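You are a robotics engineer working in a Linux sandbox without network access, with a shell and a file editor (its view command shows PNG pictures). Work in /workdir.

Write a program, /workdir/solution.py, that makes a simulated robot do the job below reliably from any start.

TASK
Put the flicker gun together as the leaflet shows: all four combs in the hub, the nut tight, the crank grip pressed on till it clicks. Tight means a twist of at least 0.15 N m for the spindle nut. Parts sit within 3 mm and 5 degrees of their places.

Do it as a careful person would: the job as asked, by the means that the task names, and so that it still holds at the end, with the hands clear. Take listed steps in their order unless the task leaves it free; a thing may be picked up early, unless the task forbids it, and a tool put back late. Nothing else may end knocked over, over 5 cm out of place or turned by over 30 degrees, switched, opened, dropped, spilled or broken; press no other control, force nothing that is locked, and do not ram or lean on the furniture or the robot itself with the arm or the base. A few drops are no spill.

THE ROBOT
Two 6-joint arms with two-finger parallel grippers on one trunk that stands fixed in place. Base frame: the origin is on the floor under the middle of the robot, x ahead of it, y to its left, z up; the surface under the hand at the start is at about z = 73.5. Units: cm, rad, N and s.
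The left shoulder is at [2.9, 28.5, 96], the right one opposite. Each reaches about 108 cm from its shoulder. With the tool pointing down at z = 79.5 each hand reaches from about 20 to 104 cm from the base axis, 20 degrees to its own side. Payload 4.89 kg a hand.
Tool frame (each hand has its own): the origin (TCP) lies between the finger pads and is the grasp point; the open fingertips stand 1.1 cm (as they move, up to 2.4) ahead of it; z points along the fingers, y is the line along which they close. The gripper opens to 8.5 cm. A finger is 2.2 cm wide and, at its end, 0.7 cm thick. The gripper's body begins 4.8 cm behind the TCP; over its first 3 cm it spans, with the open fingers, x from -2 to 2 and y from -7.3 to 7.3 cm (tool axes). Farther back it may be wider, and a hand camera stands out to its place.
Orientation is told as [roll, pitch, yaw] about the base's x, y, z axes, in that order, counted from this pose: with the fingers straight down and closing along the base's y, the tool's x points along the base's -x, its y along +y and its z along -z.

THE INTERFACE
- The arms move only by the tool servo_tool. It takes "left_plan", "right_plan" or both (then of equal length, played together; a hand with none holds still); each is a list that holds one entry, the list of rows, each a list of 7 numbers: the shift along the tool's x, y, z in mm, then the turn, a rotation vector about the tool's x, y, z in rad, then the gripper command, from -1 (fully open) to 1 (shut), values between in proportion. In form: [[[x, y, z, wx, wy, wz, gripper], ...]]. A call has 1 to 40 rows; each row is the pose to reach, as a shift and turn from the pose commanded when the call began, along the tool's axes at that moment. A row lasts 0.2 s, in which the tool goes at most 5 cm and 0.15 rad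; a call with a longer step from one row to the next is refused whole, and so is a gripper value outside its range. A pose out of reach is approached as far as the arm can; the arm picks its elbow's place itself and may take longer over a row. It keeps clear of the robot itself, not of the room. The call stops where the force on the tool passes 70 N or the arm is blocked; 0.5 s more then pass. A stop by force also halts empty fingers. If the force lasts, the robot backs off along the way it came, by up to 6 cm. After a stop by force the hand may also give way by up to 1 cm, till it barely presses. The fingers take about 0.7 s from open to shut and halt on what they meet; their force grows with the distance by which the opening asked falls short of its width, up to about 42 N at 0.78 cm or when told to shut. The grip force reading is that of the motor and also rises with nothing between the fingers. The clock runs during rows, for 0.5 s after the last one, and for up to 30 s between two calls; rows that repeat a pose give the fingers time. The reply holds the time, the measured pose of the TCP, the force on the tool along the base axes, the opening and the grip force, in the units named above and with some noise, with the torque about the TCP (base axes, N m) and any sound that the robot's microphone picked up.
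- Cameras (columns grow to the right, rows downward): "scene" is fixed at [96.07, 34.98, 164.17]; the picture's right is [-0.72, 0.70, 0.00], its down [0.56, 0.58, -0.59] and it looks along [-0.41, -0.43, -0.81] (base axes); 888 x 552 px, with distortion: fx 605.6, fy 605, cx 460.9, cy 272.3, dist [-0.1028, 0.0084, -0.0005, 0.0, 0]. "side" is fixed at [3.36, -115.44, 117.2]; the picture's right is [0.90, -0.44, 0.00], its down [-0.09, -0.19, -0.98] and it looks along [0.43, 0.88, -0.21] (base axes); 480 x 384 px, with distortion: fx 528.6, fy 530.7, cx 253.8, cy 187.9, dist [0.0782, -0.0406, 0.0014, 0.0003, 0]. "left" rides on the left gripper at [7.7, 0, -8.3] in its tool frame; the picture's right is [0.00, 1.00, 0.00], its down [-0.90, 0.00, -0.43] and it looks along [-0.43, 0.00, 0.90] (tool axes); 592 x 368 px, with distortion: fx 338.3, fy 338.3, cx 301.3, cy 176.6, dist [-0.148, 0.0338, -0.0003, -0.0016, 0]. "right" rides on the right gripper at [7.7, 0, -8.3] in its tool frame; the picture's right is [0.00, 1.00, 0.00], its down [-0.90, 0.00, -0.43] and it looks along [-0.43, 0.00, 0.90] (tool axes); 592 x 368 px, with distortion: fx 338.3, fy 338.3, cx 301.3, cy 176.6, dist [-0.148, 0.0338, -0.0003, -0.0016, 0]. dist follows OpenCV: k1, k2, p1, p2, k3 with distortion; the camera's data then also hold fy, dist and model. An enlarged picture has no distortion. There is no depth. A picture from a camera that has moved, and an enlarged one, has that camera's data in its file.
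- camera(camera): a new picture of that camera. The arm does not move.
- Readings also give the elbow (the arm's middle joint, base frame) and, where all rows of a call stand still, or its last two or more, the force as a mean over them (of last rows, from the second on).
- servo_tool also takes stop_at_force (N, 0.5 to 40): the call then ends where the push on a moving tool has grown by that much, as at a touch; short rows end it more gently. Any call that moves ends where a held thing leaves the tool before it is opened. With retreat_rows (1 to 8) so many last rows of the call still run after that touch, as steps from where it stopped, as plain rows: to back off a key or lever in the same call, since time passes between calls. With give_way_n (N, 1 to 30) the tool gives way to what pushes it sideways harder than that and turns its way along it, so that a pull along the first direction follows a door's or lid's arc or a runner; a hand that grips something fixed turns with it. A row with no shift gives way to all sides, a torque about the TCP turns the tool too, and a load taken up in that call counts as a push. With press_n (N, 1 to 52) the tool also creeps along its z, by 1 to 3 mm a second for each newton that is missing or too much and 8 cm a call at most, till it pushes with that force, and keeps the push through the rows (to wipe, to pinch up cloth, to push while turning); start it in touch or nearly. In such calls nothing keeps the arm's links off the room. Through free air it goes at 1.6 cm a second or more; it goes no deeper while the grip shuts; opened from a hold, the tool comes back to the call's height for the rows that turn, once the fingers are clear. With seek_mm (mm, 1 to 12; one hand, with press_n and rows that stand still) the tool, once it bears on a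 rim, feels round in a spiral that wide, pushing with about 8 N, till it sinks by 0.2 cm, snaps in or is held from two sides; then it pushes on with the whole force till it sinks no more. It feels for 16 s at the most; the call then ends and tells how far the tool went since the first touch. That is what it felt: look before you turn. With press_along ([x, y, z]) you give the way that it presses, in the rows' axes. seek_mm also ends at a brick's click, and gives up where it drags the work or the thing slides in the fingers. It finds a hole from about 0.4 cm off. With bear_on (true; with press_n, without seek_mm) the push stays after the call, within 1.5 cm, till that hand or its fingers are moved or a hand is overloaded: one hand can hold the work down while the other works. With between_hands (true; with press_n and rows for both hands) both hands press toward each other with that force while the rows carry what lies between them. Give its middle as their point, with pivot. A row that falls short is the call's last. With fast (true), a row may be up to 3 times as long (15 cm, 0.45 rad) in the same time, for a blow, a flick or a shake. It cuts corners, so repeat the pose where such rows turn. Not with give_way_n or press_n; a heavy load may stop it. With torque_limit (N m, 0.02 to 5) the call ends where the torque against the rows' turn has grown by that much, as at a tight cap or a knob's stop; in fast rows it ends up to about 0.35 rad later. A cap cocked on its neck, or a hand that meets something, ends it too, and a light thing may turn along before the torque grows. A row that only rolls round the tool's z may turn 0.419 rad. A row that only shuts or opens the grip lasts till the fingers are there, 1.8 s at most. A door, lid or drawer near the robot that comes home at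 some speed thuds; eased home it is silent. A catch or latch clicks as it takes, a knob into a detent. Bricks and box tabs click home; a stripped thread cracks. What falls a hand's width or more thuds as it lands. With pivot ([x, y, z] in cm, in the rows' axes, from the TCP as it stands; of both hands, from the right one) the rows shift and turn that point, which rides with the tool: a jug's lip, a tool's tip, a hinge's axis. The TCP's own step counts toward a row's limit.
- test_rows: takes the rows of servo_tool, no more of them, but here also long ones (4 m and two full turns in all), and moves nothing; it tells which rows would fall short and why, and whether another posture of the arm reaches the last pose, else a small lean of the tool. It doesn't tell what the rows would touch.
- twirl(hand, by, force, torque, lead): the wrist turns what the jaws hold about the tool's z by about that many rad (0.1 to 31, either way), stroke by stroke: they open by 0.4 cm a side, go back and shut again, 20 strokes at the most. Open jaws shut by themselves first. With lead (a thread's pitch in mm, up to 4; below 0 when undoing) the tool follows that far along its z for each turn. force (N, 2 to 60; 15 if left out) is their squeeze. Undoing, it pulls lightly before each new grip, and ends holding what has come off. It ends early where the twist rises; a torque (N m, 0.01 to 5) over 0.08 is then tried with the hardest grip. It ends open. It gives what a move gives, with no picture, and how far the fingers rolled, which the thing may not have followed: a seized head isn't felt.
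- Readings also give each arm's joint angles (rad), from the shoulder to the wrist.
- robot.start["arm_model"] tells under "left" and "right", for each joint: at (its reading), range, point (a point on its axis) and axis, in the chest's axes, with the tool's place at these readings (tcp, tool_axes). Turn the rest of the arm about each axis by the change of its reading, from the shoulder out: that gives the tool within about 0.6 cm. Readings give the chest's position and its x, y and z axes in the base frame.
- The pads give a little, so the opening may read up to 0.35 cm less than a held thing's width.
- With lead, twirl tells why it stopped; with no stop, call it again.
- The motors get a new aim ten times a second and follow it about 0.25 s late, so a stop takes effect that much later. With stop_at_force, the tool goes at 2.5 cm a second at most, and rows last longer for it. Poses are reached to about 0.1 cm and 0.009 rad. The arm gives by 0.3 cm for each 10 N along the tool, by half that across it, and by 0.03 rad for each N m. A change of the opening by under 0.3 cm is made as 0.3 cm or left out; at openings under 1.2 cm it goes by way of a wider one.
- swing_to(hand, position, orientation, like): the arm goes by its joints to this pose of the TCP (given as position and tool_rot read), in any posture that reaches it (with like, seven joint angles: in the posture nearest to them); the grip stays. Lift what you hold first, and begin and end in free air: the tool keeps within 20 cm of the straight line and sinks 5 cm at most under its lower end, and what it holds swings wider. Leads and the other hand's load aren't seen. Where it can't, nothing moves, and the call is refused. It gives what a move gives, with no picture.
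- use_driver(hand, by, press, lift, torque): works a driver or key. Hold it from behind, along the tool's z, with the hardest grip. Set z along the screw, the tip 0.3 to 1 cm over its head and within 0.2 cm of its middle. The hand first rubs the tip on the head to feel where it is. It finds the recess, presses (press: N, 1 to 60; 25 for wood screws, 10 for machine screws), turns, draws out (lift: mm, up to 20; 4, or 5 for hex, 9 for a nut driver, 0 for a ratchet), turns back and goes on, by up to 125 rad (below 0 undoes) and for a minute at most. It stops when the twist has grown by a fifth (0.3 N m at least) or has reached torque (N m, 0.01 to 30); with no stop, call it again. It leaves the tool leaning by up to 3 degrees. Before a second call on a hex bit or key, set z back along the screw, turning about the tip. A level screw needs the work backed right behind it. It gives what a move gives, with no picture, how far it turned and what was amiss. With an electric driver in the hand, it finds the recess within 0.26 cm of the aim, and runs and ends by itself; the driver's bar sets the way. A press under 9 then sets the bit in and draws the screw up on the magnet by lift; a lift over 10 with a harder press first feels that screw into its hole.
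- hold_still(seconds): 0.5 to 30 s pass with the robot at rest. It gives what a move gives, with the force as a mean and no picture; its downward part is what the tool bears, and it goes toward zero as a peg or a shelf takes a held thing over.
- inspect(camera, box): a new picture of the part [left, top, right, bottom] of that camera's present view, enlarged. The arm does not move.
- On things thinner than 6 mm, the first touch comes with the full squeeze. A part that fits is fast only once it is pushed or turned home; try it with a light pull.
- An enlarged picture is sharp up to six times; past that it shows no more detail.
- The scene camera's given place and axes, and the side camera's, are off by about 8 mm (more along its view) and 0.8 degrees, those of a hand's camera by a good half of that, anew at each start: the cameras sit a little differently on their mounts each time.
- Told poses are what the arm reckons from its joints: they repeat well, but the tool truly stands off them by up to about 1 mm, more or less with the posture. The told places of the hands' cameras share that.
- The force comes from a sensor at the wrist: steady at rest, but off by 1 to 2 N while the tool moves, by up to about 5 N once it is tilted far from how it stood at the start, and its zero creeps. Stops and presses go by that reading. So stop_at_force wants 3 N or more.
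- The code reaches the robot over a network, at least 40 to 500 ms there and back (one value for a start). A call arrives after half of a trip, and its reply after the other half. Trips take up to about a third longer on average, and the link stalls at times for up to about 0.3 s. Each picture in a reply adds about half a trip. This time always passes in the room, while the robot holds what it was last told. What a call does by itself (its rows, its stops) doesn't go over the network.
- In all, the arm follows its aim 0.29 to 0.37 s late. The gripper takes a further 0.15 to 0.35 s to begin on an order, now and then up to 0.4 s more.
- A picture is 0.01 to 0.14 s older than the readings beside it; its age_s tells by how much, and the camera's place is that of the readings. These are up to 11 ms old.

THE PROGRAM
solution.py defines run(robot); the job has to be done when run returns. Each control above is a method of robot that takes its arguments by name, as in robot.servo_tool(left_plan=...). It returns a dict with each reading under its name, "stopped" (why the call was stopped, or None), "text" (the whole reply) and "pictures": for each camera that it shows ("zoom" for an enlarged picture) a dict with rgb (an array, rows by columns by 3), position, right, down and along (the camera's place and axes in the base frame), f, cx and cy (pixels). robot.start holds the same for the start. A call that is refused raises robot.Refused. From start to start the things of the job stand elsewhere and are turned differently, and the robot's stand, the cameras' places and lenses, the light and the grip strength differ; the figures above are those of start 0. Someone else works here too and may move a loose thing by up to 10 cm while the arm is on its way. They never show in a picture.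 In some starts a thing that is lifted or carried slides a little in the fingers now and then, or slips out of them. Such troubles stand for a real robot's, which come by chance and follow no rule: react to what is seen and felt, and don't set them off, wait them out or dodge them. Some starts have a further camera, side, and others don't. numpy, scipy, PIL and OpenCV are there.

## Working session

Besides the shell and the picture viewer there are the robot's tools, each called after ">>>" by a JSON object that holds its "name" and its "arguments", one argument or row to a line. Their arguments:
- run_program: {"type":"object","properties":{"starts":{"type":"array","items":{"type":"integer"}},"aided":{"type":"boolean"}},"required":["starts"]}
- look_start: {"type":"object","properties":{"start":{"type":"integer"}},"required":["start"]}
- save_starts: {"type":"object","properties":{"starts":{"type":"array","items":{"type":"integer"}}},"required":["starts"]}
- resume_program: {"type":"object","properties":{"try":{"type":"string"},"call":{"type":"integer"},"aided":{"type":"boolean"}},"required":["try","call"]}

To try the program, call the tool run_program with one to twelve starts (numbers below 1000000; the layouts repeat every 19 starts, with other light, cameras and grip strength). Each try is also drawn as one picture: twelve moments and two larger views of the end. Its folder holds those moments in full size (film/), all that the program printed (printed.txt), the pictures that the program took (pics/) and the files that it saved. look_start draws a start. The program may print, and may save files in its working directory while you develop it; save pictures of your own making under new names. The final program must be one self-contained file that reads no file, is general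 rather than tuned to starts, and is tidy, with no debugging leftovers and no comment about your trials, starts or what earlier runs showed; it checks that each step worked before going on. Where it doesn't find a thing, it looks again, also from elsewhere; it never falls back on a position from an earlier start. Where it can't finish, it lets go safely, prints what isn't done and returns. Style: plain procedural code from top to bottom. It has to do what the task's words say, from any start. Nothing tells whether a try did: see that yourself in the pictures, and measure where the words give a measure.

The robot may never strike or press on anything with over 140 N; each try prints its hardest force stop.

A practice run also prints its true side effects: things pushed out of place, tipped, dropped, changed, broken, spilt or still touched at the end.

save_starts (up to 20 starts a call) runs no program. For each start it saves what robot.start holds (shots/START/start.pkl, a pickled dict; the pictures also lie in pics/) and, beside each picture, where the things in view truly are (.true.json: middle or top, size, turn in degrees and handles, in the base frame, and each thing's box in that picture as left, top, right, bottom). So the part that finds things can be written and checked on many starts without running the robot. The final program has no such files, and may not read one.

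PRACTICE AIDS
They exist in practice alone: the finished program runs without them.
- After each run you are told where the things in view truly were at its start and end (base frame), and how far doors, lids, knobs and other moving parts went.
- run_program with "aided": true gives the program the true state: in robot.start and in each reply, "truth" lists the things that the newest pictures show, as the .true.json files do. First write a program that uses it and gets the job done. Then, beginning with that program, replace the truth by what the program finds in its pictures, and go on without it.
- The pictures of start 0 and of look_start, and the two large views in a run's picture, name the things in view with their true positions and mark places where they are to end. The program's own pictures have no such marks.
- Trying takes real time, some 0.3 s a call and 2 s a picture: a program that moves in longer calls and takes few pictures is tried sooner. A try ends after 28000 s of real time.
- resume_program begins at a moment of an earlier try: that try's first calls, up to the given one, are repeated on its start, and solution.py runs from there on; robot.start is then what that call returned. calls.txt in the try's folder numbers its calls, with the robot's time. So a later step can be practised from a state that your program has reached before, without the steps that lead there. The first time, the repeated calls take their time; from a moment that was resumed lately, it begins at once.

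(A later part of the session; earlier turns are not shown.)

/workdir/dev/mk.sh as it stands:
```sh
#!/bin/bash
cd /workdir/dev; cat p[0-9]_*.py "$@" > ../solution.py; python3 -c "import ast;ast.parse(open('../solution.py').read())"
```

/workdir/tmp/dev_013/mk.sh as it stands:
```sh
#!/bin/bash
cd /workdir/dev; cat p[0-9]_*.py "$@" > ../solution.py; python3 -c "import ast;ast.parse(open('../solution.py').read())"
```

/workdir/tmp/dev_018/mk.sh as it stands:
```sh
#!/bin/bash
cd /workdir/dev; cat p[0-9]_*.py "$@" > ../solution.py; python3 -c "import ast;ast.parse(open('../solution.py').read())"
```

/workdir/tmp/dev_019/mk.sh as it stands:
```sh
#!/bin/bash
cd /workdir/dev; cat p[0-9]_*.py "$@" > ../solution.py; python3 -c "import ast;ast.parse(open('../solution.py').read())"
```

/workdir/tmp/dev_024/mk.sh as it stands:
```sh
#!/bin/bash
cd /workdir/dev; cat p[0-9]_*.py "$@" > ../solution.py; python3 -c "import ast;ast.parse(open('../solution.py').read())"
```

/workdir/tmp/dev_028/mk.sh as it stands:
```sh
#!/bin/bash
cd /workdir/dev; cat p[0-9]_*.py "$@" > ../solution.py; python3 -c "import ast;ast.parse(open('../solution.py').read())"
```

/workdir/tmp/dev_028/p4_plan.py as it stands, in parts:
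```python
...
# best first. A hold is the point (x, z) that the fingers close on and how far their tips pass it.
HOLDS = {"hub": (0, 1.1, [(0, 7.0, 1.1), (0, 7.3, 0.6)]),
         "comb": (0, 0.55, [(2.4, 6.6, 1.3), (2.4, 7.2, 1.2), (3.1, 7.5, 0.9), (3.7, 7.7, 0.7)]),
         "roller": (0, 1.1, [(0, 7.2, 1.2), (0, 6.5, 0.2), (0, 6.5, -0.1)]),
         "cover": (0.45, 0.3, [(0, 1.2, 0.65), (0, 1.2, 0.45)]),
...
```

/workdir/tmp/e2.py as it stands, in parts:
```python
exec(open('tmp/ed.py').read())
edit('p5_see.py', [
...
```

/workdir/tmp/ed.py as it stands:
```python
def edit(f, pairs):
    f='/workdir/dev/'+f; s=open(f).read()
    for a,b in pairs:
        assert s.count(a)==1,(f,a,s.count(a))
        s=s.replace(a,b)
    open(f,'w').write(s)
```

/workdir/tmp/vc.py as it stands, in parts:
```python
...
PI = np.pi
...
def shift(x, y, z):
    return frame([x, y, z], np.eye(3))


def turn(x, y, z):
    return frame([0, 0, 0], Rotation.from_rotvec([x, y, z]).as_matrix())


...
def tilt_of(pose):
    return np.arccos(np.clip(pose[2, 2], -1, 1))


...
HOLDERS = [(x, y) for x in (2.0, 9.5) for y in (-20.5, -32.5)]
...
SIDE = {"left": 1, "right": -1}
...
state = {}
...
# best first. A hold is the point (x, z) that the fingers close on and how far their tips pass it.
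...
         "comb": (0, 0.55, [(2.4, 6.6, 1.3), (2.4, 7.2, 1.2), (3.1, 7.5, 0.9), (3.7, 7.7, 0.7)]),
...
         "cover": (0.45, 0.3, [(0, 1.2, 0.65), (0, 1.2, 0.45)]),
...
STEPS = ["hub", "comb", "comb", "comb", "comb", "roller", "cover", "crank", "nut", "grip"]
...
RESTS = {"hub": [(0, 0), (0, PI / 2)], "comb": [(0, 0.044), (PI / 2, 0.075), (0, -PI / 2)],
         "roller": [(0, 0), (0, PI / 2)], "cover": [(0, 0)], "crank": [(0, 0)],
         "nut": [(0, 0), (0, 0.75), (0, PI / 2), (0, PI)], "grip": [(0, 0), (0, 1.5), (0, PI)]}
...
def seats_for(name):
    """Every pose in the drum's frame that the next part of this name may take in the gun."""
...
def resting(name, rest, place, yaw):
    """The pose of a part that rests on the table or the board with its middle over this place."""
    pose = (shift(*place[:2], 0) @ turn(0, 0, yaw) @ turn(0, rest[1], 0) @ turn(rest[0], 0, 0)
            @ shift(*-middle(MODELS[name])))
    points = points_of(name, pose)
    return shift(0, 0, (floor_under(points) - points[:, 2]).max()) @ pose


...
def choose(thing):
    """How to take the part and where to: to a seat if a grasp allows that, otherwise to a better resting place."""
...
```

```bash
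cd /workdir && cat > tmp/cmp.py <<'E'
import sys, time
exec(open(sys.argv[1]).read())
rng=np.random.default_rng(1)
for i in range(36):
    x,y=rng.choice([65,70,75,80]),rng.choice([-4,1,6,11])
    state.clear(); state.update(loose=[],fitted=[],blocked=[],surveys=1)
    for h in SIDE: state[h]={'shoulder':np.array([6.0,42.0*SIDE[h],96.0])}
    state['board']=shift(x,y,74.4); state['drum']=shift(x+0.5,y,74.4)
    name='hub' if i%3<2 else 'roller'
    if name=='hub':
        for a,b in HOLDERS: state['loose'].append({'name':'comb','pose':state['board']@shift(a,b,0)@turn(0,0,-PI/2)})
        state['loose'].append({'name':'roller','pose':state['board']@shift(-9,-32,0)})
        while True:
            p=np.array([x+rng.uniform(-30,-7),y+rng.uniform(-45,-5)])
            if norm(p-[x-9,y-32])>8 and norm(p-[x-4,y])>15: break
        pose=resting('hub',RESTS['hub'][i%3],p,rng.uniform(0,6.28))
    else:
        for n in STEPS[:5]: state['fitted'].append({'name':n,'pose':seats_for(n)[0]})
        pose=state['board']@shift(-9,-32,0) if i%2 else resting('roller',RESTS['roller'][1],[x-12,y-25],rng.uniform(0,6.28))
    th={'name':name,'pose':pose}; state['loose'].append(th); t=time.process_time()
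    try:
        r=choose(th); g=r['grasp']
        print(i,name,'%.0f'%np.degrees(tilt_of(pose)),'D' if 'seat' in r else 'R',r['hand'],'cost %.2f'%r['cost'],g[:3,3].round(2),'pitch %.2f'%np.arccos(np.clip(-g[2,2],-1,1)),'#cpu %.1f'%(time.process_time()-t),flush=True)
    except Trouble as e: print(i,name,'none')
E
(python3 tmp/cmp.py solution.py > tmp/i1.txt 2>&1 &  python3 tmp/cmp.py tmp/vc.py > tmp/i2.txt 2>&1; wait); paste -d'|' tmp/i1.txt tmp/i2.txt | cut -c1-190
```

```text
0 hub 0 D right cost 0.76 [0.   0.   8.81] pitch 0.00 #cpu 1.7|0 hub 0 D right cost 0.76 [0.   0.   8.81] pitch 0.00 #cpu 1.8
1 hub 90 D right cost 3.66 [-0.67  0.    7.76] pitch 0.72 #cpu 0.1|1 hub 90 D right cost 3.66 [-0.67  0.    7.76] pitch 0.72 #cpu 0.1
2 roller 90 R right cost 4.44 [-1.99  0.    7.57] pitch 1.08 #cpu 2.0|2 roller 90 R right cost 4.44 [-1.99  0.    7.57] pitch 1.08 #cpu 3.2
3 hub 0 D right cost 0.75 [0.   0.   8.81] pitch 0.00 #cpu 1.3|3 hub 0 D right cost 0.75 [0.   0.   8.81] pitch 0.00 #cpu 1.4
4 hub 90 D right cost 3.72 [-0.6   0.    7.82] pitch 0.63 #cpu 0.1|4 hub 90 D right cost 3.72 [-0.6   0.    7.82] pitch 0.63 #cpu 0.1
5 roller 0 D right cost 0.16 [-0.    0.    8.46] pitch 0.00 #cpu 1.5|5 roller 0 D right cost 0.16 [-0.    0.    8.46] pitch 0.00 #cpu 1.8
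6 hub 0 D right cost 0.76 [0.   0.   8.81] pitch 0.00 #cpu 1.9|6 hub 0 D right cost 0.76 [0.   0.   8.81] pitch 0.00 #cpu 1.9
7 hub 90 D right cost 3.83 [-0.67  0.    7.76] pitch 0.72 #cpu 0.3|7 hub 90 D right cost 3.83 [-0.67  0.    7.76] pitch 0.72 #cpu 0.8
8 roller 90 D right cost 9.26 [-1.32  0.    8.7 ] pitch 0.54 #cpu 1.7|8 roller 90 D right cost 9.26 [-1.32  0.    8.7 ] pitch 0.54 #cpu 2.9
9 hub 0 D right cost 0.75 [0.   0.   8.81] pitch 0.00 #cpu 1.8|9 hub 0 D right cost 0.75 [0.   0.   8.81] pitch 0.00 #cpu 1.8
10 hub 90 D right cost 3.83 [-0.67  0.    7.76] pitch 0.72 #cpu 0.4|10 hub 90 D right cost 3.83 [-0.67  0.    7.76] pitch 0.72 #cpu 0.6
11 roller 0 D right cost 0.13 [-0.    0.    8.46] pitch 0.00 #cpu 1.7|11 roller 0 D right cost 0.13 [-0.    0.    8.46] pitch 0.00 #cpu 1.8
12 hub 0 D right cost 0.75 [ 0.   -0.    8.81] pitch 0.00 #cpu 1.8|12 hub 0 D right cost 0.75 [ 0.   -0.    8.81] pitch 0.00 #cpu 1.8
13 hub 90 R right cost 4.13 [-0.89  0.    7.48] pitch 1.08 #cpu 0.6|13 hub 90 R right cost 4.13 [-0.89  0.    7.48] pitch 1.08 #cpu 1.7
14 roller 90 R right cost 4.43 [-1.99  0.    7.57] pitch 1.08 #cpu 2.3|14 roller 90 R right cost 4.43 [-1.99  0.    7.57] pitch 1.08 #cpu 3.1
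15 hub 0 D right cost 0.76 [-0.   -0.    8.81] pitch 0.00 #cpu 1.8|15 hub 0 D right cost 0.76 [-0.   -0.    8.81] pitch 0.00 #cpu 1.5
16 hub 90 D right cost 3.81 [-0.67  0.    7.76] pitch 0.72 #cpu 0.1|16 hub 90 D right cost 3.81 [-0.67  0.    7.76] pitch 0.72 #cpu 0.2
17 roller 0 D right cost 0.14 [-0.    0.    8.46] pitch 0.00 #cpu 1.3|17 roller 0 D right cost 0.14 [-0.    0.    8.46] pitch 0.00 #cpu 1.2
18 hub 0 D right cost 0.76 [ 0.   -0.    8.81] pitch 0.00 #cpu 1.6|18 hub 0 D right cost 0.76 [ 0.   -0.    8.81] pitch 0.00 #cpu 1.5
19 hub 90 D right cost 3.78 [-0.6   0.    7.82] pitch 0.63 #cpu 0.1|19 hub 90 D right cost 3.78 [-0.6   0.    7.82] pitch 0.63 #cpu 0.1
20 roller 90 R right cost 4.41 [-1.99  0.    7.57] pitch 1.08 #cpu 1.7|20 roller 90 R right cost 4.41 [-1.99  0.    7.57] pitch 1.08 #cpu 2.6
21 hub 0 D right cost 0.76 [-0.   -0.    8.81] pitch 0.00 #cpu 1.2|21 hub 0 D right cost 0.76 [-0.   -0.    8.81] pitch 0.00 #cpu 1.2
22 hub 90 D right cost 3.72 [-0.6   0.    7.82] pitch 0.63 #cpu 0.1|22 hub 90 D right cost 3.72 [-0.6   0.    7.82] pitch 0.63 #cpu 0.1
23 roller 0 D right cost 0.16 [-0.    0.    8.46] pitch 0.00 #cpu 1.3|23 roller 0 D right cost 0.16 [-0.    0.    8.46] pitch 0.00 #cpu 1.8
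24 hub 0 D right cost 0.75 [0.   0.   8.81] pitch 0.00 #cpu 1.4|24 hub 0 D right cost 0.75 [0.   0.   8.81] pitch 0.00 #cpu 1.8
25 hub 90 D right cost 3.84 [-0.67  0.    7.76] pitch 0.72 #cpu 0.2|25 hub 90 D right cost 3.84 [-0.67  0.    7.76] pitch 0.72 #cpu 0.5
26 roller 90 R right cost 4.41 [-1.99  0.    7.57] pitch 1.08 #cpu 1.7|26 roller 90 R right cost 4.41 [-1.99  0.    7.57] pitch 1.08 #cpu 3.7
27 hub 0 D right cost 0.75 [-0.    0.    8.81] pitch 0.00 #cpu 1.4|27 hub 0 D right cost 0.75 [-0.    0.    8.81] pitch 0.00 #cpu 1.9
28 hub 90 D right cost 3.82 [-0.67  0.    7.76] pitch 0.72 #cpu 0.3|28 hub 90 D right cost 3.82 [-0.67  0.    7.76] pitch 0.72 #cpu 0.5
29 roller 0 D right cost 0.13 [-0.    0.    8.46] pitch 0.00 #cpu 1.6|29 roller 0 D right cost 0.13 [-0.    0.    8.46] pitch 0.00 #cpu 1.9
30 hub 0 D right cost 1.06 [0.23 0.14 8.79] pitch 0.18 #cpu 0.7|30 hub 0 D right cost 1.06 [0.23 0.14 8.79] pitch 0.18 #cpu 0.8
31 hub 90 D right cost 3.73 [-0.67  0.    7.76] pitch 0.72 #cpu 0.3|31 hub 90 D right cost 3.73 [-0.67  0.    7.76] pitch 0.72 #cpu 0.6
32 roller 90 D right cost 9.31 [-1.32  0.    8.7 ] pitch 0.54 #cpu 2.3|32 roller 90 D right cost 9.31 [-1.32  0.    8.7 ] pitch 0.54 #cpu 3.5
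33 hub 0 D right cost 0.76 [0.   0.   8.81] pitch 0.00 #cpu 1.7|33 hub 0 D right cost 0.76 [0.   0.   8.81] pitch 0.00 #cpu 1.7
34 hub 90 D right cost 3.66 [-0.67  0.    7.76] pitch 0.72 #cpu 0.3|34 hub 90 D right cost 3.66 [-0.67  0.    7.76] pitch 0.72 #cpu 0.6
35 roller 0 D right cost 0.33 [-0.23  0.    8.44] pitch 0.18 #cpu 1.4|35 roller 0 D right cost 0.33 [-0.23  0.    8.44] pitch 0.18 #cpu 1.6
```

```bash
cd /workdir && python3 - <<'E'
exec(open('tmp/ed.py').read())
edit('p4_plan.py',[
('"hub": (0, 1.1, [(0, 7.0, 1.1), (0, 7.3, 0.6)]),','"hub": (0, 1.9, [(0, 7.0, 1.1), (0, 7.3, 0.6), (0, 5.8, 0.4), (0, 4.6, 0.4)]),'),
('"roller": (0, 1.1, [(0, 7.2, 1.2), (0, 6.5, 0.2), (0, 6.5, -0.1)]),','"roller": (0, 1.9, [(0, 7.2, 1.2), (0, 6.5, 0.2), (0, 6.5, -0.1), (0, 4.8, 0.2)]),'),
])
E
sed -n 80,140p dev/dbg.py; dev/mk.sh dbg.py
```

```text
    return pose, q
@wrapped
def w_square_up(inner, hand):
    log('> square_up  ', 'twist %.1f' % np.degrees(hub_twist()))
    inner(hand)
@wrapped
def w_calibrate(inner, hand):
    inner(hand); m = inv(CAMERA) @ state[hand]['mount']; log('calibrated', hand, m[:3,3].round(2), np.degrees(rotvec(m)).round(2), 'drum', fmt(state['drum']), tr('drum'))
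@wrapped
def w_survey(inner, name):
    DBG['tag'] = 'survey'; inner(name); DBG['tag'] = name; save_state()
    log('surveyed', 'board', fmt(state['board']), 'missing', [n for n in LOOKS if missing(n)])
@wrapped
def w_assemble(inner, name):
    DBG['tag'] = name; save_state(); log('==', name); return inner(name)
def save_state():
    keep = {k: v for k, v in state.items() if k not in ('robot', 'reply')}
    pickle.dump(keep, open('state_c%d.pkl' % DBG['calls'], 'wb'))
@wrapped
def w_run(inner, robot):
    try: inner(Spy(robot))
    except Exception: log('CRASH', traceback.format_exc()); print(traceback.format_exc()[-500:])
    log('end', len(state['fitted']))
```

>>> {"name": "resume_program", "arguments": {
  "try": "028_start138",
  "call": 116,
  "aided": true
}}

```text
start 138: the program ran to its end; ended at 1686 s after 547 calls; force stops 0; side effects: none; picture: runs/029_start138/film.png
truly, at the start (base frame, cm): slotted hub middle [63.5, -25.7, 78.6], turned 149.0 degrees; spring comb middle [77.0, -26.8, 78.5], turned -90.0 degrees; spring comb middle [77.0, -38.8, 78.5], turned -90.0 degrees; spring comb middle [84.5, -26.8, 78.5], turned -90.0 degrees; spring comb middle [84.5, -38.8, 78.5], turned -90.0 degrees; flick roller middle [66.0, -36.0, 78.6], turned -90.0 degrees; side cover middle [82.2, 32.3, 75.9], turned 151.0 degrees; crank middle [65.7, 16.6, 75.5], turned 72.0 degrees; spindle nut middle [41.8, 5.9, 74.3], turned -129.0 degrees; crank grip middle [57.2, -42.6, 75.7], turned 124.0 degrees; gun drum middle [73.9, -6.6, 81.1], turned -90.0 degrees; flicker gun work board middle [75.0, -4.0, 74.9], turned -90.0 degrees
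truly, at the end (base frame, cm): slotted hub middle [75.6, -3.9, 78.9], turned -1.0 degrees; spring comb middle [71.8, -3.8, 78.9], turned 179.0 degrees; spring comb middle [75.5, -7.7, 78.9], turned -91.0 degrees; spring comb middle [75.7, -0.2, 78.9], turned 89.0 degrees; spring comb middle [79.4, -4.0, 78.9], turned -1.0 degrees; flick roller middle [69.5, -0.4, 78.9], turned 14.0 degrees; side cover middle [73.9, -3.9, 84.1], turned -92.0 degrees; crank middle [78.5, -4.1, 86.1], turned -2.0 degrees; spindle nut middle [75.6, -4.0, 87.6], turned 92.0 degrees; crank grip middle [81.7, -4.2, 88.5], turned 95.0 degrees
While fitting the crank: the crank is no longer where it was seen.
The flicker gun is put together.
```

```bash
cd /workdir && grep -n -m1 "== comb" runs/029_start138/log.txt; awk '/== comb/{exit} {print}' runs/029_start138/log.txt | cut -c1-230; grep -n -B8 -A3 TROUBLE runs/029_start138/log.txt | cut -c1-230
```

```text
53:[712|497|c184] == comb
[276|145|c2] == hub
[306|164|c21]    find_gun gun q 0.70 change [0.88 0.69 -0.09] lean -0.0 0.0 head -0.6 v005
[306|164|c21]    find_gun gun q 0.54 change [0.88 0.68 -0.09] lean -0.0 0.0 head -0.6 v005
[329|177|c30] calibrated left [ 0.42 -0.03  0.2 ] [-0.42  0.25  0.02] drum [75.43 -4.01 74.29] lean 0.0 0.0 head -0.6 [([73.9, -6.6, 81.1], -90.0, 0)]
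[360|194|c41] calibrated right [-0.54  0.02 -0.34] [-0.21  0.05  0.03] drum [75.50 -3.89 74.45] lean -0.0 -0.0 head 0.2 [([73.9, -6.6, 81.1], -90.0, 0)]
[370|200|c46]    inspect_gun gun q 0.83 change [0.01 0.00 0.04] lean 0.0 -0.0 head 0.0 v019
[370|201|c46]    inspect_gun gun q 0.65 change [0.01 0.01 0.04] lean 0.0 0.0 head 0.0 v019
[370|202|c46]    measured hub q 0.14 [0.00 -0.00 -0.00] lean -0.1 -0.1 head 5.1 [([69.4, -5.4, 77.2], 140.0, 90)]
[370|202|c46]    survey board q 0.58 change [0.38 -0.03 -0.00] lean -0.0 0.0 head 0.1 v009
[387|212|c53]    search cover q 0.94 at [81.3 31.9 75.3] centre [82.1  32.28 75.73] tilt 4 true [([82.2, 32.4, 75.9], 151.0, 4)] v021
[396|218|c57]    search hub q 0.21 at [41.6  5.4 77.8] centre [39.76  8.68 74.42] tilt 106 true [([69.4, -5.4, 77.2], 140.0, 90)] v023
[408|226|c62]    search hub q 0.29 at [ 65.4 -33.9  78.7] centre [ 62.95 -37.51  78.1 ] tilt 90 true [([69.4, -5.4, 77.2], 140.0, 90)] v025
[419|233|c67]    search hub q 0.35 at [33.  61.1 77.8] centre [27.67 63.41 74.01] tilt 90 true [([69.4, -5.4, 77.2], 140.0, 90)] v027
[434|242|c72]    search hub q 0.27 at [ 53.2 -19.5  77.8] centre [ 52.7  -19.83  75.37] tilt 85 true [([69.4, -5.4, 77.2], 140.0, 90)] v029
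[441|248|c76]    search hub q 0.33 at [53.2 -1.  77.8] centre [54.8   1.07 72.45] tilt 91 true [([69.4, -5.4, 77.2], 140.0, 90)] v031
[450|254|c80]    search grip q 0.85 at [ 57.3 -42.6  76.9] centre [ 57.25 -42.56  75.79] tilt 74 true [([57.2, -42.6, 75.7], 124.0, 75)] v033
[456|259|c84]    search roller q 0.91 at [ 65.8 -34.8  78.7] centre [ 66.07 -35.93  78.66] tilt 0 true [([66.0, -36.0, 78.6], -90.0, 0)] v035
[471|268|c91]    search nut q 0.92 at [41.8  6.  74.4] centre [41.77  5.89 74.22] tilt 1 true [([41.8, 5.9, 74.3], -129.0, 0)] v037
[485|276|c96]    search comb q 0.73 at [ 76.9 -26.9  78.6] centre [ 77.01 -26.75  78.65] tilt 2 true [([77.0, -26.8, 78.5], -90.0, 2)] v039
[491|280|c100]    search comb q 0.65 at [ 77.  -38.9  78.6] centre [ 77.01 -38.75  78.74] tilt 2 true [([77.0, -38.8, 78.5], -90.0, 2)] v041
[498|284|c104]    search comb q 0.73 at [ 84.4 -26.9  78.6] centre [ 84.55 -26.74  78.56] tilt 2 true [([84.5, -26.8, 78.5], -90.0, 2)] v043
[504|289|c108]    search comb q 0.76 at [ 84.5 -38.9  78.6] centre [ 84.58 -38.72  78.61] tilt 2 true [([84.5, -38.8, 78.5], -90.0, 2)] v045
[538|326|c115]    search crank q 0.23 at [84.  58.9 74.7] centre [82.71 62.7  76.18] tilt 30 true [([65.7, 16.6, 75.5], 72.0, 0)] v047
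[551|335|c121]    search crank q 0.77 at [65.7 16.7 75.6] centre [65.61 16.57 75.47] tilt 1 true [([65.7, 16.6, 75.5], 72.0, 0)] v049
[551|336|c121]    search hub q 0.28 at [80.5 -3.9 87.5] centre [79.72 -4.6  86.39] tilt 90 true [([69.4, -5.4, 77.2], 140.0, 90)] v019
[551|337|c121]    search hub q 0.29 at [78.   0.5 87.5] centre [7.507e+01 7.000e-02 8.609e+01] tilt 84 true [([69.4, -5.4, 77.2], 140.0, 90)] v019
[551|338|c121]    search hub q 0.28 at [73.   0.4 87.5] centre [74.95 -0.49 85.01] tilt 90 true [([69.4, -5.4, 77.2], 140.0, 90)] v019
[551|338|c121]    search hub q 0.27 at [70.5 -3.9 87.5] centre [71.51 -6.65 85.47] tilt 82 true [([69.4, -5.4, 77.2], 140.0, 90)] v019
[551|339|c121]    search hub q 0.32 at [73.  -8.2 87.5] centre [74.38 -8.04 85.18] tilt 97 true [([69.4, -5.4, 77.2], 140.0, 90)] v019
[551|340|c121]    search hub q 0.32 at [78.  -8.2 87.5] centre [76.3  -7.19 84.78] tilt 106 true [([69.4, -5.4, 77.2], 140.0, 90)] v019
[551|341|c121]    search hub q 0.25 at [66.5 -3.9 87.5] centre [68.29 -0.97 85.02] tilt 104 true [([69.4, -5.4, 77.2], 140.0, 90)] v019
[551|342|c121]    search hub q 0.31 at [80.5 -3.9 79. ] centre [78.86 -0.43 78.83] tilt 101 true [([69.4, -5.4, 77.2], 140.0, 90)] v019
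[551|342|c121]    search hub q 0.34 at [78.   0.5 79. ] centre [78.51 -1.7  74.91] tilt 90 true [([69.4, -5.4, 77.2], 140.0, 90)] v019
[551|343|c121]    search hub q 0.29 at [73.   0.4 79. ] centre [71.01 -1.7  77.6 ] tilt 87 true [([69.4, -5.4, 77.2], 140.0, 90)] v019
[551|344|c121]    search hub q 0.70 at [70.5 -3.9 79. ] centre [69.46 -5.35 77.22] tilt 89 true [([69.4, -5.4, 77.2], 140.0, 90)] v019
[551|344|c121] surveyed board [74.88 -4.03 74.48] lean -0.0 0.0 head 0.1 missing []
[551|350|c121]    plan RELAY [46.36 -9.10 76.08] lean -45.0 77.9 head 30.0 right hub cost 2.3 grasp [-1.65 0.45 5.87] lean -23.0 -84.6 head -15.2 | pick tilt 15 str 57.0 roll -1.40 | put tilt 15 str 49.0 roll 0.04 cpu 6.8
[585|367|c127]    take hub q 0.71 change [0.00 -0.01 0.05] lean 0.2 -0.4 head -0.4 v051
[593|372|c131]    take hub q 0.80 change [0.06 -0.00 0.03] lean -0.1 -0.0 head 0.0 v052
[600|375|c133]    lower False [68.61 -3.71 78.86] F [-0.1 -0.4  0.3] w 6.6
[609|390|c139]    hold q 0.78 [-0.10 0.05 0.05] lean -0.2 -0.3 head 4.7 w 5.08 believed [49.99 -6.88 92.11] [([50.0, -6.9, 92.1], 114.0, 89)] v054 cpu 2
[628|404|c146]    lower True [-0.00 -0.05 -0.15] lean -0.1 -0.1 head -0.1 F [ 0.4 -0.5  1. ] w 5.08
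[631|407|c148]    plan direct right hub cost 3.8 grasp [-0.67 0.00 7.76] lean -0.0 -41.3 head 180.0 | pick tilt 49 str 27.7 roll -0.10 | put tilt 41 str 56.0 roll -2.82 cpu 1.1
[641|414|c154]    take hub q 0.71 change [0.02 0.05 0.05] lean -0.0 0.0 head -0.1 v056
[652|420|c158]    take hub q 0.84 change [-0.03 -0.00 -0.01] lean 0.1 0.2 head 0.2 v057
[658|423|c160]    lower False [46.93 -8.86 76.72] F [-1.9 -1.5  0.4] w 6.64
[671|445|c167]    hold q 0.92 [-0.01 -0.02 0.03] lean 0.0 0.3 head 0.1 w 4.97 believed [75.43 -3.97 93.76] [([75.5, -4.0, 93.7], 0.0, 180)] v059 cpu 2
[671|447|c168]    check_seat gun q 0.97 change [-0.06 -0.05 -0.00] lean -0.0 0.0 head 0.0 v060
[696|485|c176]    lower True [0.07 0.00 -0.05] lean 0.1 0.3 head -0.1 F [-1.1 -0.9  0. ] w 4.97
[712|496|c184]    inspect_gun gun q 0.81 change [0.17 0.03 -0.02] lean -0.0 0.0 head -0.3 v062
[712|496|c184]    inspect_gun gun q 0.84 change [0.17 0.03 -0.03] lean -0.0 0.0 head -0.3 v062
[712|497|c184]    measured hub q 0.81 [0.01 -0.00 -0.01] lean 0.1 -0.0 head 0.6 [([75.6, -4.0, 78.9], 0.0, 180)]
123-[1141|933|c380]    inspect_gun gun q 0.24 change [-0.03 -0.01 0.25] lean 0.0 -0.0 head -0.4 v112
124-[1141|934|c380]    inspect_gun gun q 0.83 change [-0.01 -0.01 -0.04] lean 0.0 -0.0 head -0.2 v112
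125-[1141|934|c380]      again hub q 0.10 [0.01 0.03 -0.00] lean 0.5 -0.2 head 3.3 
126-[1141|936|c380]    measured cover q 0.88 [-0.02 -0.01 0.00] lean -0.1 0.4 head -0.1 [([73.9, -4.0, 84.1], -90.0, 0)]
127-[1141|936|c380] == crank
128-[1141|936|c380]    plan direct left crank cost 0.6 grasp [-0.00 0.00 2.71] lean 0.0 -0.0 head 0.0 | pick tilt 1 str 53.7 roll -1.50 | put tilt 0 str 74.0 roll -0.41 cpu 0.1
129-[1154|944|c386]    take crank q 0.83 change [0.06 -0.03 -0.05] lean 0.2 0.1 head 0.0 v114
130-[1166|952|c390]    take crank q 0.12 change [0.01 -0.02 0.01] lean -0.0 -0.1 head 0.1 v115
131:[1166|952|c390] TROUBLE the crank is no longer where it was seen < take<place_part<install<assemble<run
132-[1200|977|c411]    find_gun gun q 0.51 change [0.13 0.12 0.08] lean -0.0 0.0 head 0.7 v120
133-[1200|980|c411]    find_gun gun q 0.41 change [0.14 0.12 0.08] lean 0.0 -0.0 head 0.7 v120
134-[1214|990|c415]    inspect_gun gun q 0.87 change [-0.09 -0.10 -0.10] lean -0.0 0.0 head -0.6 v126
```

```bash
cd /workdir && dev/mk.sh && diff solution.py runs/028_start138/solution.py; awk 'length>120' solution.py | wc -l; md5sum solution.py
```

```text
782c782
< HOLDS = {"hub": (0, 1.9, [(0, 7.0, 1.1), (0, 7.3, 0.6), (0, 5.8, 0.4), (0, 4.6, 0.4)]),
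---
> HOLDS = {"hub": (0, 1.1, [(0, 7.0, 1.1), (0, 7.3, 0.6)]),
784c784
<          "roller": (0, 1.9, [(0, 7.2, 1.2), (0, 6.5, 0.2), (0, 6.5, -0.1), (0, 4.8, 0.2)]),
---
>          "roller": (0, 1.1, [(0, 7.2, 1.2), (0, 6.5, 0.2), (0, 6.5, -0.1)]),
0
d5722a22e86df87c5e2db42f15d90375  solution.py
```

>>> {"name": "run_program", "arguments": {
  "starts": [144,145,146,147,148,149,150,151,152,153,154,155]
}}

```text
start 144: the program ran to its end; ended at 1112 s after 434 calls; force stops 0; side effects: none; picture: runs/030_start144/film.png
truly, at the start (base frame, cm): slotted hub middle [40.0, -10.2, 77.7], turned -24.0 degrees; spring comb middle [67.0, -21.8, 78.5], turned -90.0 degrees; spring comb middle [67.0, -33.8, 78.5], turned -90.0 degrees; spring comb middle [74.5, -21.8, 78.5], turned -90.0 degrees; spring comb middle [74.5, -33.8, 78.5], turned -90.0 degrees; flick roller middle [56.0, -31.0, 78.6], turned -90.0 degrees; side cover middle [69.1, 30.3, 76.0], turned 135.0 degrees; crank middle [50.3, 36.5, 75.5], turned 6.0 degrees; spindle nut middle [50.7, 6.5, 75.2], turned -165.0 degrees; crank grip middle [62.1, -56.1, 75.0], turned -112.0 degrees; gun drum middle [63.9, -1.6, 81.1], turned -90.0 degrees; flicker gun work board middle [65.0, 1.0, 74.9], turned -90.0 degrees
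truly, at the end (base frame, cm): slotted hub middle [65.5, 1.0, 78.9], turned 1.0 degrees; spring comb middle [61.7, 1.0, 78.9], turned -179.0 degrees; spring comb middle [65.6, -2.7, 78.9], turned -89.0 degrees; spring comb middle [65.4, 4.8, 78.9], turned 91.0 degrees; spring comb middle [69.3, 1.1, 78.9], turned 1.0 degrees; flick roller middle [59.3, 4.5, 78.9], turned 15.0 degrees; side cover middle [63.9, 1.1, 84.1], turned -90.0 degrees; crank middle [68.4, 1.1, 86.1], turned -1.0 degrees; spindle nut middle [65.5, 1.1, 87.6], turned 53.0 degrees; crank grip middle [71.6, 1.0, 88.5], turned -84.0 degrees
The flicker gun is put together.

start 145: the program ran to its end; ended at 1204 s after 473 calls; force stops 0; side effects: none; picture: runs/030_start145/film.png
truly, at the start (base frame, cm): slotted hub middle [51.6, -26.2, 78.6], turned -103.0 degrees; spring comb middle [67.0, -26.8, 78.5], turned -90.0 degrees; spring comb middle [67.0, -38.8, 78.5], turned -90.0 degrees; spring comb middle [74.5, -26.8, 78.5], turned -90.0 degrees; spring comb middle [74.5, -38.8, 78.5], turned -90.0 degrees; flick roller middle [56.0, -36.0, 78.6], turned -90.0 degrees; side cover middle [65.6, 24.3, 76.0], turned 118.0 degrees; crank middle [43.3, 12.5, 74.6], turned -112.0 degrees; spindle nut middle [49.4, 23.2, 75.2], turned -60.0 degrees; crank grip middle [55.8, -55.9, 74.9], turned 94.0 degrees; gun drum middle [63.9, -6.6, 81.1], turned -90.0 degrees; flicker gun work board middle [65.0, -4.0, 74.9], turned -90.0 degrees
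truly, at the end (base frame, cm): slotted hub middle [65.6, -4.2, 78.9], turned -90.0 degrees; spring comb middle [61.8, -4.2, 78.9], turned 180.0 degrees; spring comb middle [65.5, -7.9, 78.9], turned -90.0 degrees; spring comb middle [65.5, -0.4, 78.9], turned 90.0 degrees; spring comb middle [69.3, -4.1, 78.9], turned 0.0 degrees; flick roller middle [59.5, -0.6, 78.9], turned 15.0 degrees; side cover middle [64.1, -4.2, 84.1], turned -91.0 degrees; crank middle [68.5, -4.2, 86.1], turned -1.0 degrees; spindle nut middle [65.6, -4.1, 87.6], turned -174.0 degrees; crank grip middle [71.7, -4.2, 88.5], turned 38.0 degrees
The flicker gun is put together.

start 146: the program ran to its end; ended at 1171 s after 444 calls; force stops 0; side effects: none; picture: runs/030_start146/film.png
truly, at the start (base frame, cm): slotted hub middle [66.2, -46.1, 76.0], turned 167.0 degrees; spring comb middle [77.0, -16.8, 78.5], turned -90.0 degrees; spring comb middle [77.0, -28.8, 78.5], turned -90.0 degrees; spring comb middle [84.5, -16.9, 78.5], turned -90.0 degrees; spring comb middle [84.5, -28.9, 78.5], turned -90.0 degrees; flick roller middle [66.0, -26.0, 78.6], turned -90.0 degrees; side cover middle [77.8, 32.9, 76.0], turned 20.0 degrees; crank middle [55.6, 31.7, 75.3], turned -18.0 degrees; spindle nut middle [63.4, 29.7, 75.2], turned -168.0 degrees; crank grip middle [62.9, -33.2, 75.8], turned -105.0 degrees; gun drum middle [73.9, 3.4, 81.1], turned -90.0 degrees; flicker gun work board middle [75.0, 6.0, 74.9], turned -90.0 degrees
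truly, at the end (base frame, cm): slotted hub middle [75.5, 6.2, 78.9], turned 90.0 degrees; spring comb middle [71.7, 6.2, 78.9], turned -180.0 degrees; spring comb middle [79.3, 6.2, 78.9], turned 0.0 degrees; spring comb middle [75.5, 2.4, 78.9], turned -90.0 degrees; spring comb middle [75.5, 10.0, 78.9], turned 90.0 degrees; flick roller middle [69.4, 9.5, 78.9], turned 0.0 degrees; side cover middle [73.9, 6.3, 84.1], turned -90.0 degrees; crank middle [78.4, 6.2, 86.1], turned 0.0 degrees; spindle nut middle [75.5, 6.2, 87.6], turned 110.0 degrees; crank grip middle [81.7, 6.2, 88.5], turned -166.0 degrees
The flicker gun is put together.

start 147: the program ran to its end; ended at 1213 s after 440 calls; force stops 0; side effects: none; picture: runs/030_start147/film.png
truly, at the start (base frame, cm): slotted hub middle [50.1, -19.0, 76.0], turned -118.0 degrees; spring comb middle [77.0, -31.8, 78.5], turned -90.0 degrees; spring comb middle [77.0, -43.8, 78.5], turned -90.0 degrees; spring comb middle [84.5, -31.8, 78.5], turned -90.0 degrees; spring comb middle [84.5, -43.8, 78.5], turned -90.0 degrees; flick roller middle [66.0, -41.0, 78.6], turned -90.0 degrees; side cover middle [70.5, 24.6, 76.0], turned 91.0 degrees; crank middle [54.9, 22.5, 75.2], turned 26.0 degrees; spindle nut middle [62.4, 12.7, 75.2], turned -80.0 degrees; crank grip middle [57.9, -50.5, 75.8], turned -118.0 degrees; gun drum middle [73.9, -11.6, 81.1], turned -90.0 degrees; flicker gun work board middle [75.0, -9.0, 74.9], turned -90.0 degrees
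truly, at the end (base frame, cm): slotted hub middle [75.4, -9.1, 78.9], turned 176.0 degrees; spring comb middle [75.2, -12.9, 78.9], turned -94.0 degrees; spring comb middle [71.7, -8.9, 78.9], turned 176.0 degrees; spring comb middle [75.6, -5.4, 78.9], turned 86.0 degrees; spring comb middle [79.2, -9.4, 78.9], turned -4.0 degrees; flick roller middle [69.5, -5.4, 78.9], turned 13.0 degrees; side cover middle [73.9, -9.2, 84.1], turned -93.0 degrees; crank middle [78.4, -9.3, 86.1], turned -3.0 degrees; spindle nut middle [75.5, -9.1, 87.6], turned 175.0 degrees; crank grip middle [81.6, -9.5, 88.5], turned -157.0 degrees
The flicker gun is put together.

start 148: the program ran to its end; ended at 1866 s after 721 calls; force stops 0; side effects: none; picture: runs/030_start148/film.png
truly, at the start (base frame, cm): slotted hub middle [71.1, -29.1, 78.6], turned 99.0 degrees; spring comb middle [82.0, -31.9, 78.5], turned -90.0 degrees; spring comb middle [82.0, -43.9, 78.5], turned -90.0 degrees; spring comb middle [89.5, -31.9, 78.5], turned -90.0 degrees; spring comb middle [89.5, -43.9, 78.5], turned -90.0 degrees; flick roller middle [71.0, -41.0, 78.6], turned -90.0 degrees; side cover middle [86.9, 17.9, 76.0], turned 24.0 degrees; crank middle [66.8, 20.2, 75.5], turned -179.0 degrees; spindle nut middle [66.5, 28.7, 75.2], turned 164.0 degrees; crank grip middle [63.2, -50.1, 75.8], turned 167.0 degrees; gun drum middle [78.9, -11.6, 81.1], turned -90.0 degrees
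truly, at the end (base frame, cm): slotted hub middle [80.6, -8.9, 78.9], turned 89.0 degrees; spring comb middle [76.8, -8.8, 78.9], turned 179.0 degrees; spring comb middle [80.4, -12.7, 78.9], turned -91.0 degrees; spring comb middle [84.4, -9.0, 78.9], turned -1.0 degrees; spring comb middle [80.7, -5.2, 78.9], turned 89.0 degrees; flick roller middle [74.5, -5.3, 78.9], turned -1.0 degrees; side cover middle [79.0, -8.8, 84.1], turned -91.0 degrees; crank middle [83.5, -9.0, 86.1], turned -2.0 degrees; spindle nut middle [80.6, -8.9, 87.6], turned -13.0 degrees; crank grip middle [86.7, -9.1, 88.5], turned 77.0 degrees
While fitting the comb: the fingers read 0.0 cm, so they don't hold the comb properly.
While fitting the crank: the held part slipped from the fingers.
While fitting the crank: the held part slipped from the fingers.
The flicker gun is put together.

start 149: the program ran to its end; ended at 1215 s after 448 calls; force stops 0; side effects: none; picture: runs/030_start149/film.png
truly, at the start (base frame, cm): slotted hub middle [50.1, -3.3, 78.6], turned 81.0 degrees; spring comb middle [67.0, -26.8, 78.5], turned -90.0 degrees; spring comb middle [67.0, -38.8, 78.5], turned -90.0 degrees; spring comb middle [74.5, -26.8, 78.5], turned -90.0 degrees; spring comb middle [74.5, -38.8, 78.5], turned -90.0 degrees; flick roller middle [56.0, -36.0, 78.6], turned -90.0 degrees; side cover middle [71.9, 29.7, 76.0], turned -51.0 degrees; crank middle [53.4, 34.3, 75.5], turned 171.0 degrees; spindle nut middle [32.6, 21.0, 74.3], turned -38.0 degrees; crank grip middle [50.5, -41.1, 75.8], turned -47.0 degrees; gun drum middle [63.9, -6.6, 81.1], turned -90.0 degrees; flicker gun work board middle [65.0, -4.0, 74.9], turned -90.0 degrees
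truly, at the end (base frame, cm): slotted hub middle [65.5, -4.0, 78.9], turned 90.0 degrees; spring comb middle [65.5, -0.3, 78.9], turned 90.0 degrees; spring comb middle [61.7, -4.1, 78.9], turned 180.0 degrees; spring comb middle [69.2, -4.1, 78.9], turned 0.0 degrees; spring comb middle [65.4, -7.8, 78.9], turned -90.0 degrees; flick roller middle [59.3, -0.6, 78.9], turned 15.0 degrees; side cover middle [63.8, -4.0, 84.1], turned -90.0 degrees; crank middle [68.4, -4.0, 86.1], turned 0.0 degrees; spindle nut middle [65.4, -4.0, 87.6], turned 166.0 degrees; crank grip middle [71.6, -4.0, 88.5], turned 103.0 degrees
The flicker gun is put together.

start 150: the program ran to its end; ended at 1578 s after 590 calls; force stops 0; side effects: none; picture: runs/030_start150/film.png
truly, at the start (base frame, cm): slotted hub middle [54.2, -33.1, 78.6], turned 94.0 degrees; spring comb middle [67.0, -11.8, 78.5], turned -90.0 degrees; spring comb middle [67.0, -23.8, 78.5], turned -90.0 degrees; spring comb middle [74.5, -11.8, 78.5], turned -90.0 degrees; spring comb middle [74.5, -23.8, 78.5], turned -90.0 degrees; flick roller middle [56.0, -21.0, 78.6], turned -90.0 degrees; side cover middle [67.1, 35.0, 76.0], turned 159.0 degrees; crank middle [50.6, 49.2, 75.5], turned -104.0 degrees; spindle nut middle [45.5, 6.6, 74.6], turned -63.0 degrees; crank grip middle [58.8, -25.5, 75.8], turned -51.0 degrees; gun drum middle [63.9, 8.4, 81.1], turned -90.0 degrees; flicker gun work board middle [65.0, 11.0, 74.9], turned -90.0 degrees
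truly, at the end (base frame, cm): slotted hub middle [65.5, 11.0, 78.9], turned 91.0 degrees; spring comb middle [61.7, 11.0, 78.9], turned -179.0 degrees; spring comb middle [65.6, 7.3, 78.9], turned -89.0 degrees; spring comb middle [69.2, 11.1, 78.9], turned 1.0 degrees; spring comb middle [65.4, 14.8, 78.9], turned 91.0 degrees; flick roller middle [59.2, 14.4, 78.9], turned -15.0 degrees; side cover middle [63.9, 11.0, 84.1], turned -89.0 degrees; crank middle [68.4, 11.0, 86.1], turned 0.0 degrees; spindle nut middle [65.4, 11.0, 87.6], turned 131.0 degrees; crank grip middle [71.6, 11.0, 88.5], turned -150.0 degrees
While fitting the comb: the held part slipped from the fingers.
While fitting the cover: the held part slipped from the fingers.
The flicker gun is put together.

start 151: the program ran to its end; ended at 1219 s after 441 calls; force stops 0; side effects: none; picture: runs/030_start151/film.png
truly, at the start (base frame, cm): slotted hub middle [50.8, 6.5, 77.7], turned 89.0 degrees; spring comb middle [77.0, -11.8, 78.5], turned -90.0 degrees; spring comb middle [77.0, -23.8, 78.5], turned -90.0 degrees; spring comb middle [84.5, -11.9, 78.5], turned -90.0 degrees; spring comb middle [84.5, -23.9, 78.5], turned -90.0 degrees; flick roller middle [66.0, -21.0, 78.6], turned -90.0 degrees; side cover middle [83.6, 43.0, 76.0], turned -2.0 degrees; crank middle [59.5, 31.0, 75.5], turned -81.0 degrees; spindle nut middle [61.7, 1.8, 75.2], turned 1.0 degrees; crank grip middle [63.2, -7.9, 75.8], turned -42.0 degrees; gun drum middle [73.9, 8.4, 81.1], turned -90.0 degrees; flicker gun work board middle [75.0, 11.0, 74.9], turned -90.0 degrees
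truly, at the end (base frame, cm): slotted hub middle [75.5, 11.1, 78.9], turned 90.0 degrees; spring comb middle [75.5, 14.9, 78.9], turned 90.0 degrees; spring comb middle [79.3, 11.1, 78.9], turned 0.0 degrees; spring comb middle [71.8, 11.2, 78.9], turned 180.0 degrees; spring comb middle [75.5, 7.3, 78.9], turned -90.0 degrees; flick roller middle [69.4, 14.4, 78.9], turned 0.0 degrees; side cover middle [73.9, 11.1, 84.1], turned -90.0 degrees; crank middle [78.4, 11.1, 86.1], turned 0.0 degrees; spindle nut middle [75.5, 11.1, 87.6], turned -170.0 degrees; crank grip middle [81.7, 11.0, 88.5], turned 180.0 degrees
The flicker gun is put together.

start 152: the program ran to its end; ended at 1195 s after 448 calls; force stops 0; side effects: none; picture: runs/030_start152/film.png
truly, at the start (base frame, cm): slotted hub middle [44.0, -16.5, 77.7], turned 80.0 degrees; spring comb middle [67.0, -26.8, 78.5], turned -90.0 degrees; spring comb middle [67.0, -38.8, 78.5], turned -90.0 degrees; spring comb middle [74.5, -26.8, 78.5], turned -90.0 degrees; spring comb middle [74.5, -38.8, 78.5], turned -90.0 degrees; flick roller middle [56.0, -36.0, 78.6], turned -90.0 degrees; side cover middle [65.5, 26.2, 76.0], turned -113.0 degrees; crank middle [45.8, 12.3, 75.2], turned -78.0 degrees; spindle nut middle [48.6, 22.2, 75.2], turned 175.0 degrees; crank grip middle [56.8, -22.2, 75.8], turned -120.0 degrees; gun drum middle [63.9, -6.6, 81.1], turned -90.0 degrees; flicker gun work board middle [65.0, -4.0, 74.9], turned -90.0 degrees
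truly, at the end (base frame, cm): slotted hub middle [65.5, -4.0, 78.9], turned 91.0 degrees; spring comb middle [61.7, -4.0, 78.9], turned -179.0 degrees; spring comb middle [65.4, -0.2, 78.9], turned 91.0 degrees; spring comb middle [65.5, -7.7, 78.9], turned -89.0 degrees; spring comb middle [69.3, -4.0, 78.9], turned 1.0 degrees; flick roller middle [59.2, -0.6, 78.9], turned 1.0 degrees; side cover middle [63.8, -4.0, 84.1], turned -89.0 degrees; crank middle [68.3, -4.0, 86.1], turned 0.0 degrees; spindle nut middle [65.4, -4.0, 87.6], turned 24.0 degrees; crank grip middle [71.6, -4.0, 88.5], turned -137.0 degrees
The flicker gun is put together.

start 153: the program ran to its end; ended at 2498 s after 1047 calls; force stops 0; side effects: none; picture: runs/030_start153/film.png
truly, at the start (base frame, cm): slotted hub middle [48.6, -16.6, 78.6], turned 53.0 degrees; spring comb middle [67.0, -26.8, 78.5], turned -90.0 degrees; spring comb middle [67.0, -38.8, 78.5], turned -90.0 degrees; spring comb middle [74.5, -26.8, 78.5], turned -90.0 degrees; spring comb middle [74.5, -38.8, 78.5], turned -90.0 degrees; flick roller middle [56.0, -36.0, 78.6], turned -90.0 degrees; side cover middle [70.4, 22.1, 76.0], turned -78.0 degrees; crank middle [50.0, 22.1, 76.3], turned 111.0 degrees; spindle nut middle [48.4, 33.0, 75.2], turned 57.0 degrees; crank grip middle [51.5, -42.3, 75.8], turned 45.0 degrees; gun drum middle [63.9, -6.6, 81.1], turned -90.0 degrees; flicker gun work board middle [65.0, -4.0, 74.9], turned -90.0 degrees
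truly, at the end (base frame, cm): slotted hub middle [65.6, -4.0, 78.9], turned 90.0 degrees; spring comb middle [61.9, -3.9, 78.9], turned 180.0 degrees; spring comb middle [65.6, -7.8, 78.9], turned -90.0 degrees; spring comb middle [69.4, -4.1, 78.9], turned 0.0 degrees; spring comb middle [65.6, -0.2, 78.9], turned 90.0 degrees; flick roller middle [59.5, -0.6, 78.9], turned 15.0 degrees; side cover middle [63.9, -4.0, 84.1], turned -90.0 degrees; crank middle [68.5, -4.1, 86.1], turned -1.0 degrees; spindle nut middle [65.5, -4.1, 87.6], turned 157.0 degrees; crank grip middle [51.5, -42.3, 75.8], turned 45.0 degrees
While fitting the nut: the held part slipped from the fingers.
While fitting the nut: the nut doesn't come tight: the grip shut on nothing.
While fitting the nut: the nut isn't seen.
While fitting the nut: the nut isn't seen.
While fitting the nut: no grasp on the nut is within reach.
While fitting the nut: the nut isn't seen.
While fitting the nut: no grasp on the nut is within reach.
While fitting the nut: the nut isn't seen.
While fitting the nut: no grasp on the nut is within reach.
While fitting the nut: the nut isn't seen.
While fitting the nut: the nut isn't seen.
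While fitting the nut: the nut isn't seen.
Not fitted: nut, grip.

start 154: the program ran to its end; ended at 1760 s after 694 calls; force stops 0; side effects: none; picture: runs/030_start154/film.png
truly, at the start (base frame, cm): slotted hub middle [58.7, -11.5, 78.6], turned -48.0 degrees; spring comb middle [67.0, -11.8, 78.5], turned -90.0 degrees; spring comb middle [67.0, -23.8, 78.5], turned -90.0 degrees; spring comb middle [74.5, -11.8, 78.5], turned -90.0 degrees; spring comb middle [74.5, -23.8, 78.5], turned -90.0 degrees; flick roller middle [56.0, -21.0, 78.6], turned -90.0 degrees; side cover middle [70.8, 45.0, 76.0], turned 15.0 degrees; crank middle [49.3, 49.1, 75.5], turned -139.0 degrees; spindle nut middle [54.5, 24.7, 75.2], turned -144.0 degrees; crank grip middle [45.4, -27.9, 75.2], turned -124.0 degrees; gun drum middle [63.9, 8.4, 81.1], turned -90.0 degrees; flicker gun work board middle [65.0, 11.0, 74.9], turned -90.0 degrees; leaflet middle [95.4, 12.1, 86.8], turned -91.0 degrees
truly, at the end (base frame, cm): slotted hub middle [65.5, 11.0, 78.9], turned 1.0 degrees; spring comb middle [61.7, 10.9, 78.9], turned -179.0 degrees; spring comb middle [65.6, 7.2, 78.9], turned -89.0 degrees; spring comb middle [69.3, 11.1, 78.9], turned 1.0 degrees; spring comb middle [65.4, 14.8, 78.9], turned 91.0 degrees; flick roller middle [59.3, 14.5, 78.9], turned 112.0 degrees; side cover middle [63.8, 10.9, 84.1], turned -90.0 degrees; crank middle [68.4, 11.0, 86.1], turned 0.0 degrees; spindle nut middle [65.5, 11.0, 87.6], turned 59.0 degrees; crank grip middle [71.6, 11.0, 88.5], turned 159.0 degrees
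While fitting the roller: the held part slipped from the fingers.
While fitting the roller: the held part slipped from the fingers.
While fitting the cover: the held part slipped from the fingers.
The flicker gun is put together.

start 155: the program ran to its end; ended at 1561 s after 608 calls; force stops 0; side effects: none; picture: runs/030_start155/film.png
truly, at the start (base frame, cm): slotted hub middle [40.7, -9.2, 77.7], turned -50.0 degrees; spring comb middle [67.0, -21.8, 78.5], turned -90.0 degrees; spring comb middle [67.0, -33.8, 78.5], turned -90.0 degrees; spring comb middle [74.5, -21.8, 78.5], turned -90.0 degrees; spring comb middle [74.5, -33.8, 78.5], turned -90.0 degrees; flick roller middle [56.0, -31.0, 78.6], turned -90.0 degrees; side cover middle [68.4, 28.4, 76.0], turned -87.0 degrees; crank middle [55.2, 38.3, 75.5], turned -85.0 degrees; spindle nut middle [33.2, 14.9, 74.3], turned -22.0 degrees; crank grip middle [55.0, -45.8, 75.4], turned -169.0 degrees; gun drum middle [63.9, -1.6, 81.1], turned -90.0 degrees; flicker gun work board middle [65.0, 1.0, 74.9], turned -90.0 degrees
truly, at the end (base frame, cm): slotted hub middle [65.5, 1.0, 78.9], turned -89.0 degrees; spring comb middle [61.7, 0.9, 78.9], turned -179.0 degrees; spring comb middle [65.4, 4.8, 78.9], turned 91.0 degrees; spring comb middle [69.3, 1.1, 78.9], turned 1.0 degrees; spring comb middle [65.6, -2.7, 78.9], turned -89.0 degrees; flick roller middle [59.3, 4.5, 78.9], turned 6.0 degrees; side cover middle [63.9, 1.1, 84.1], turned -90.0 degrees; crank middle [68.4, 1.1, 86.1], turned 0.0 degrees; spindle nut middle [65.5, 1.1, 87.6], turned -136.0 degrees; crank grip middle [71.7, 1.1, 88.5], turned -153.0 degrees
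While fitting the crank: the crank is no longer where it was seen.
While fitting the nut: the held part slipped from the fingers.
While fitting the nut: the held part slipped from the fingers.
The flicker gun is put together.
```

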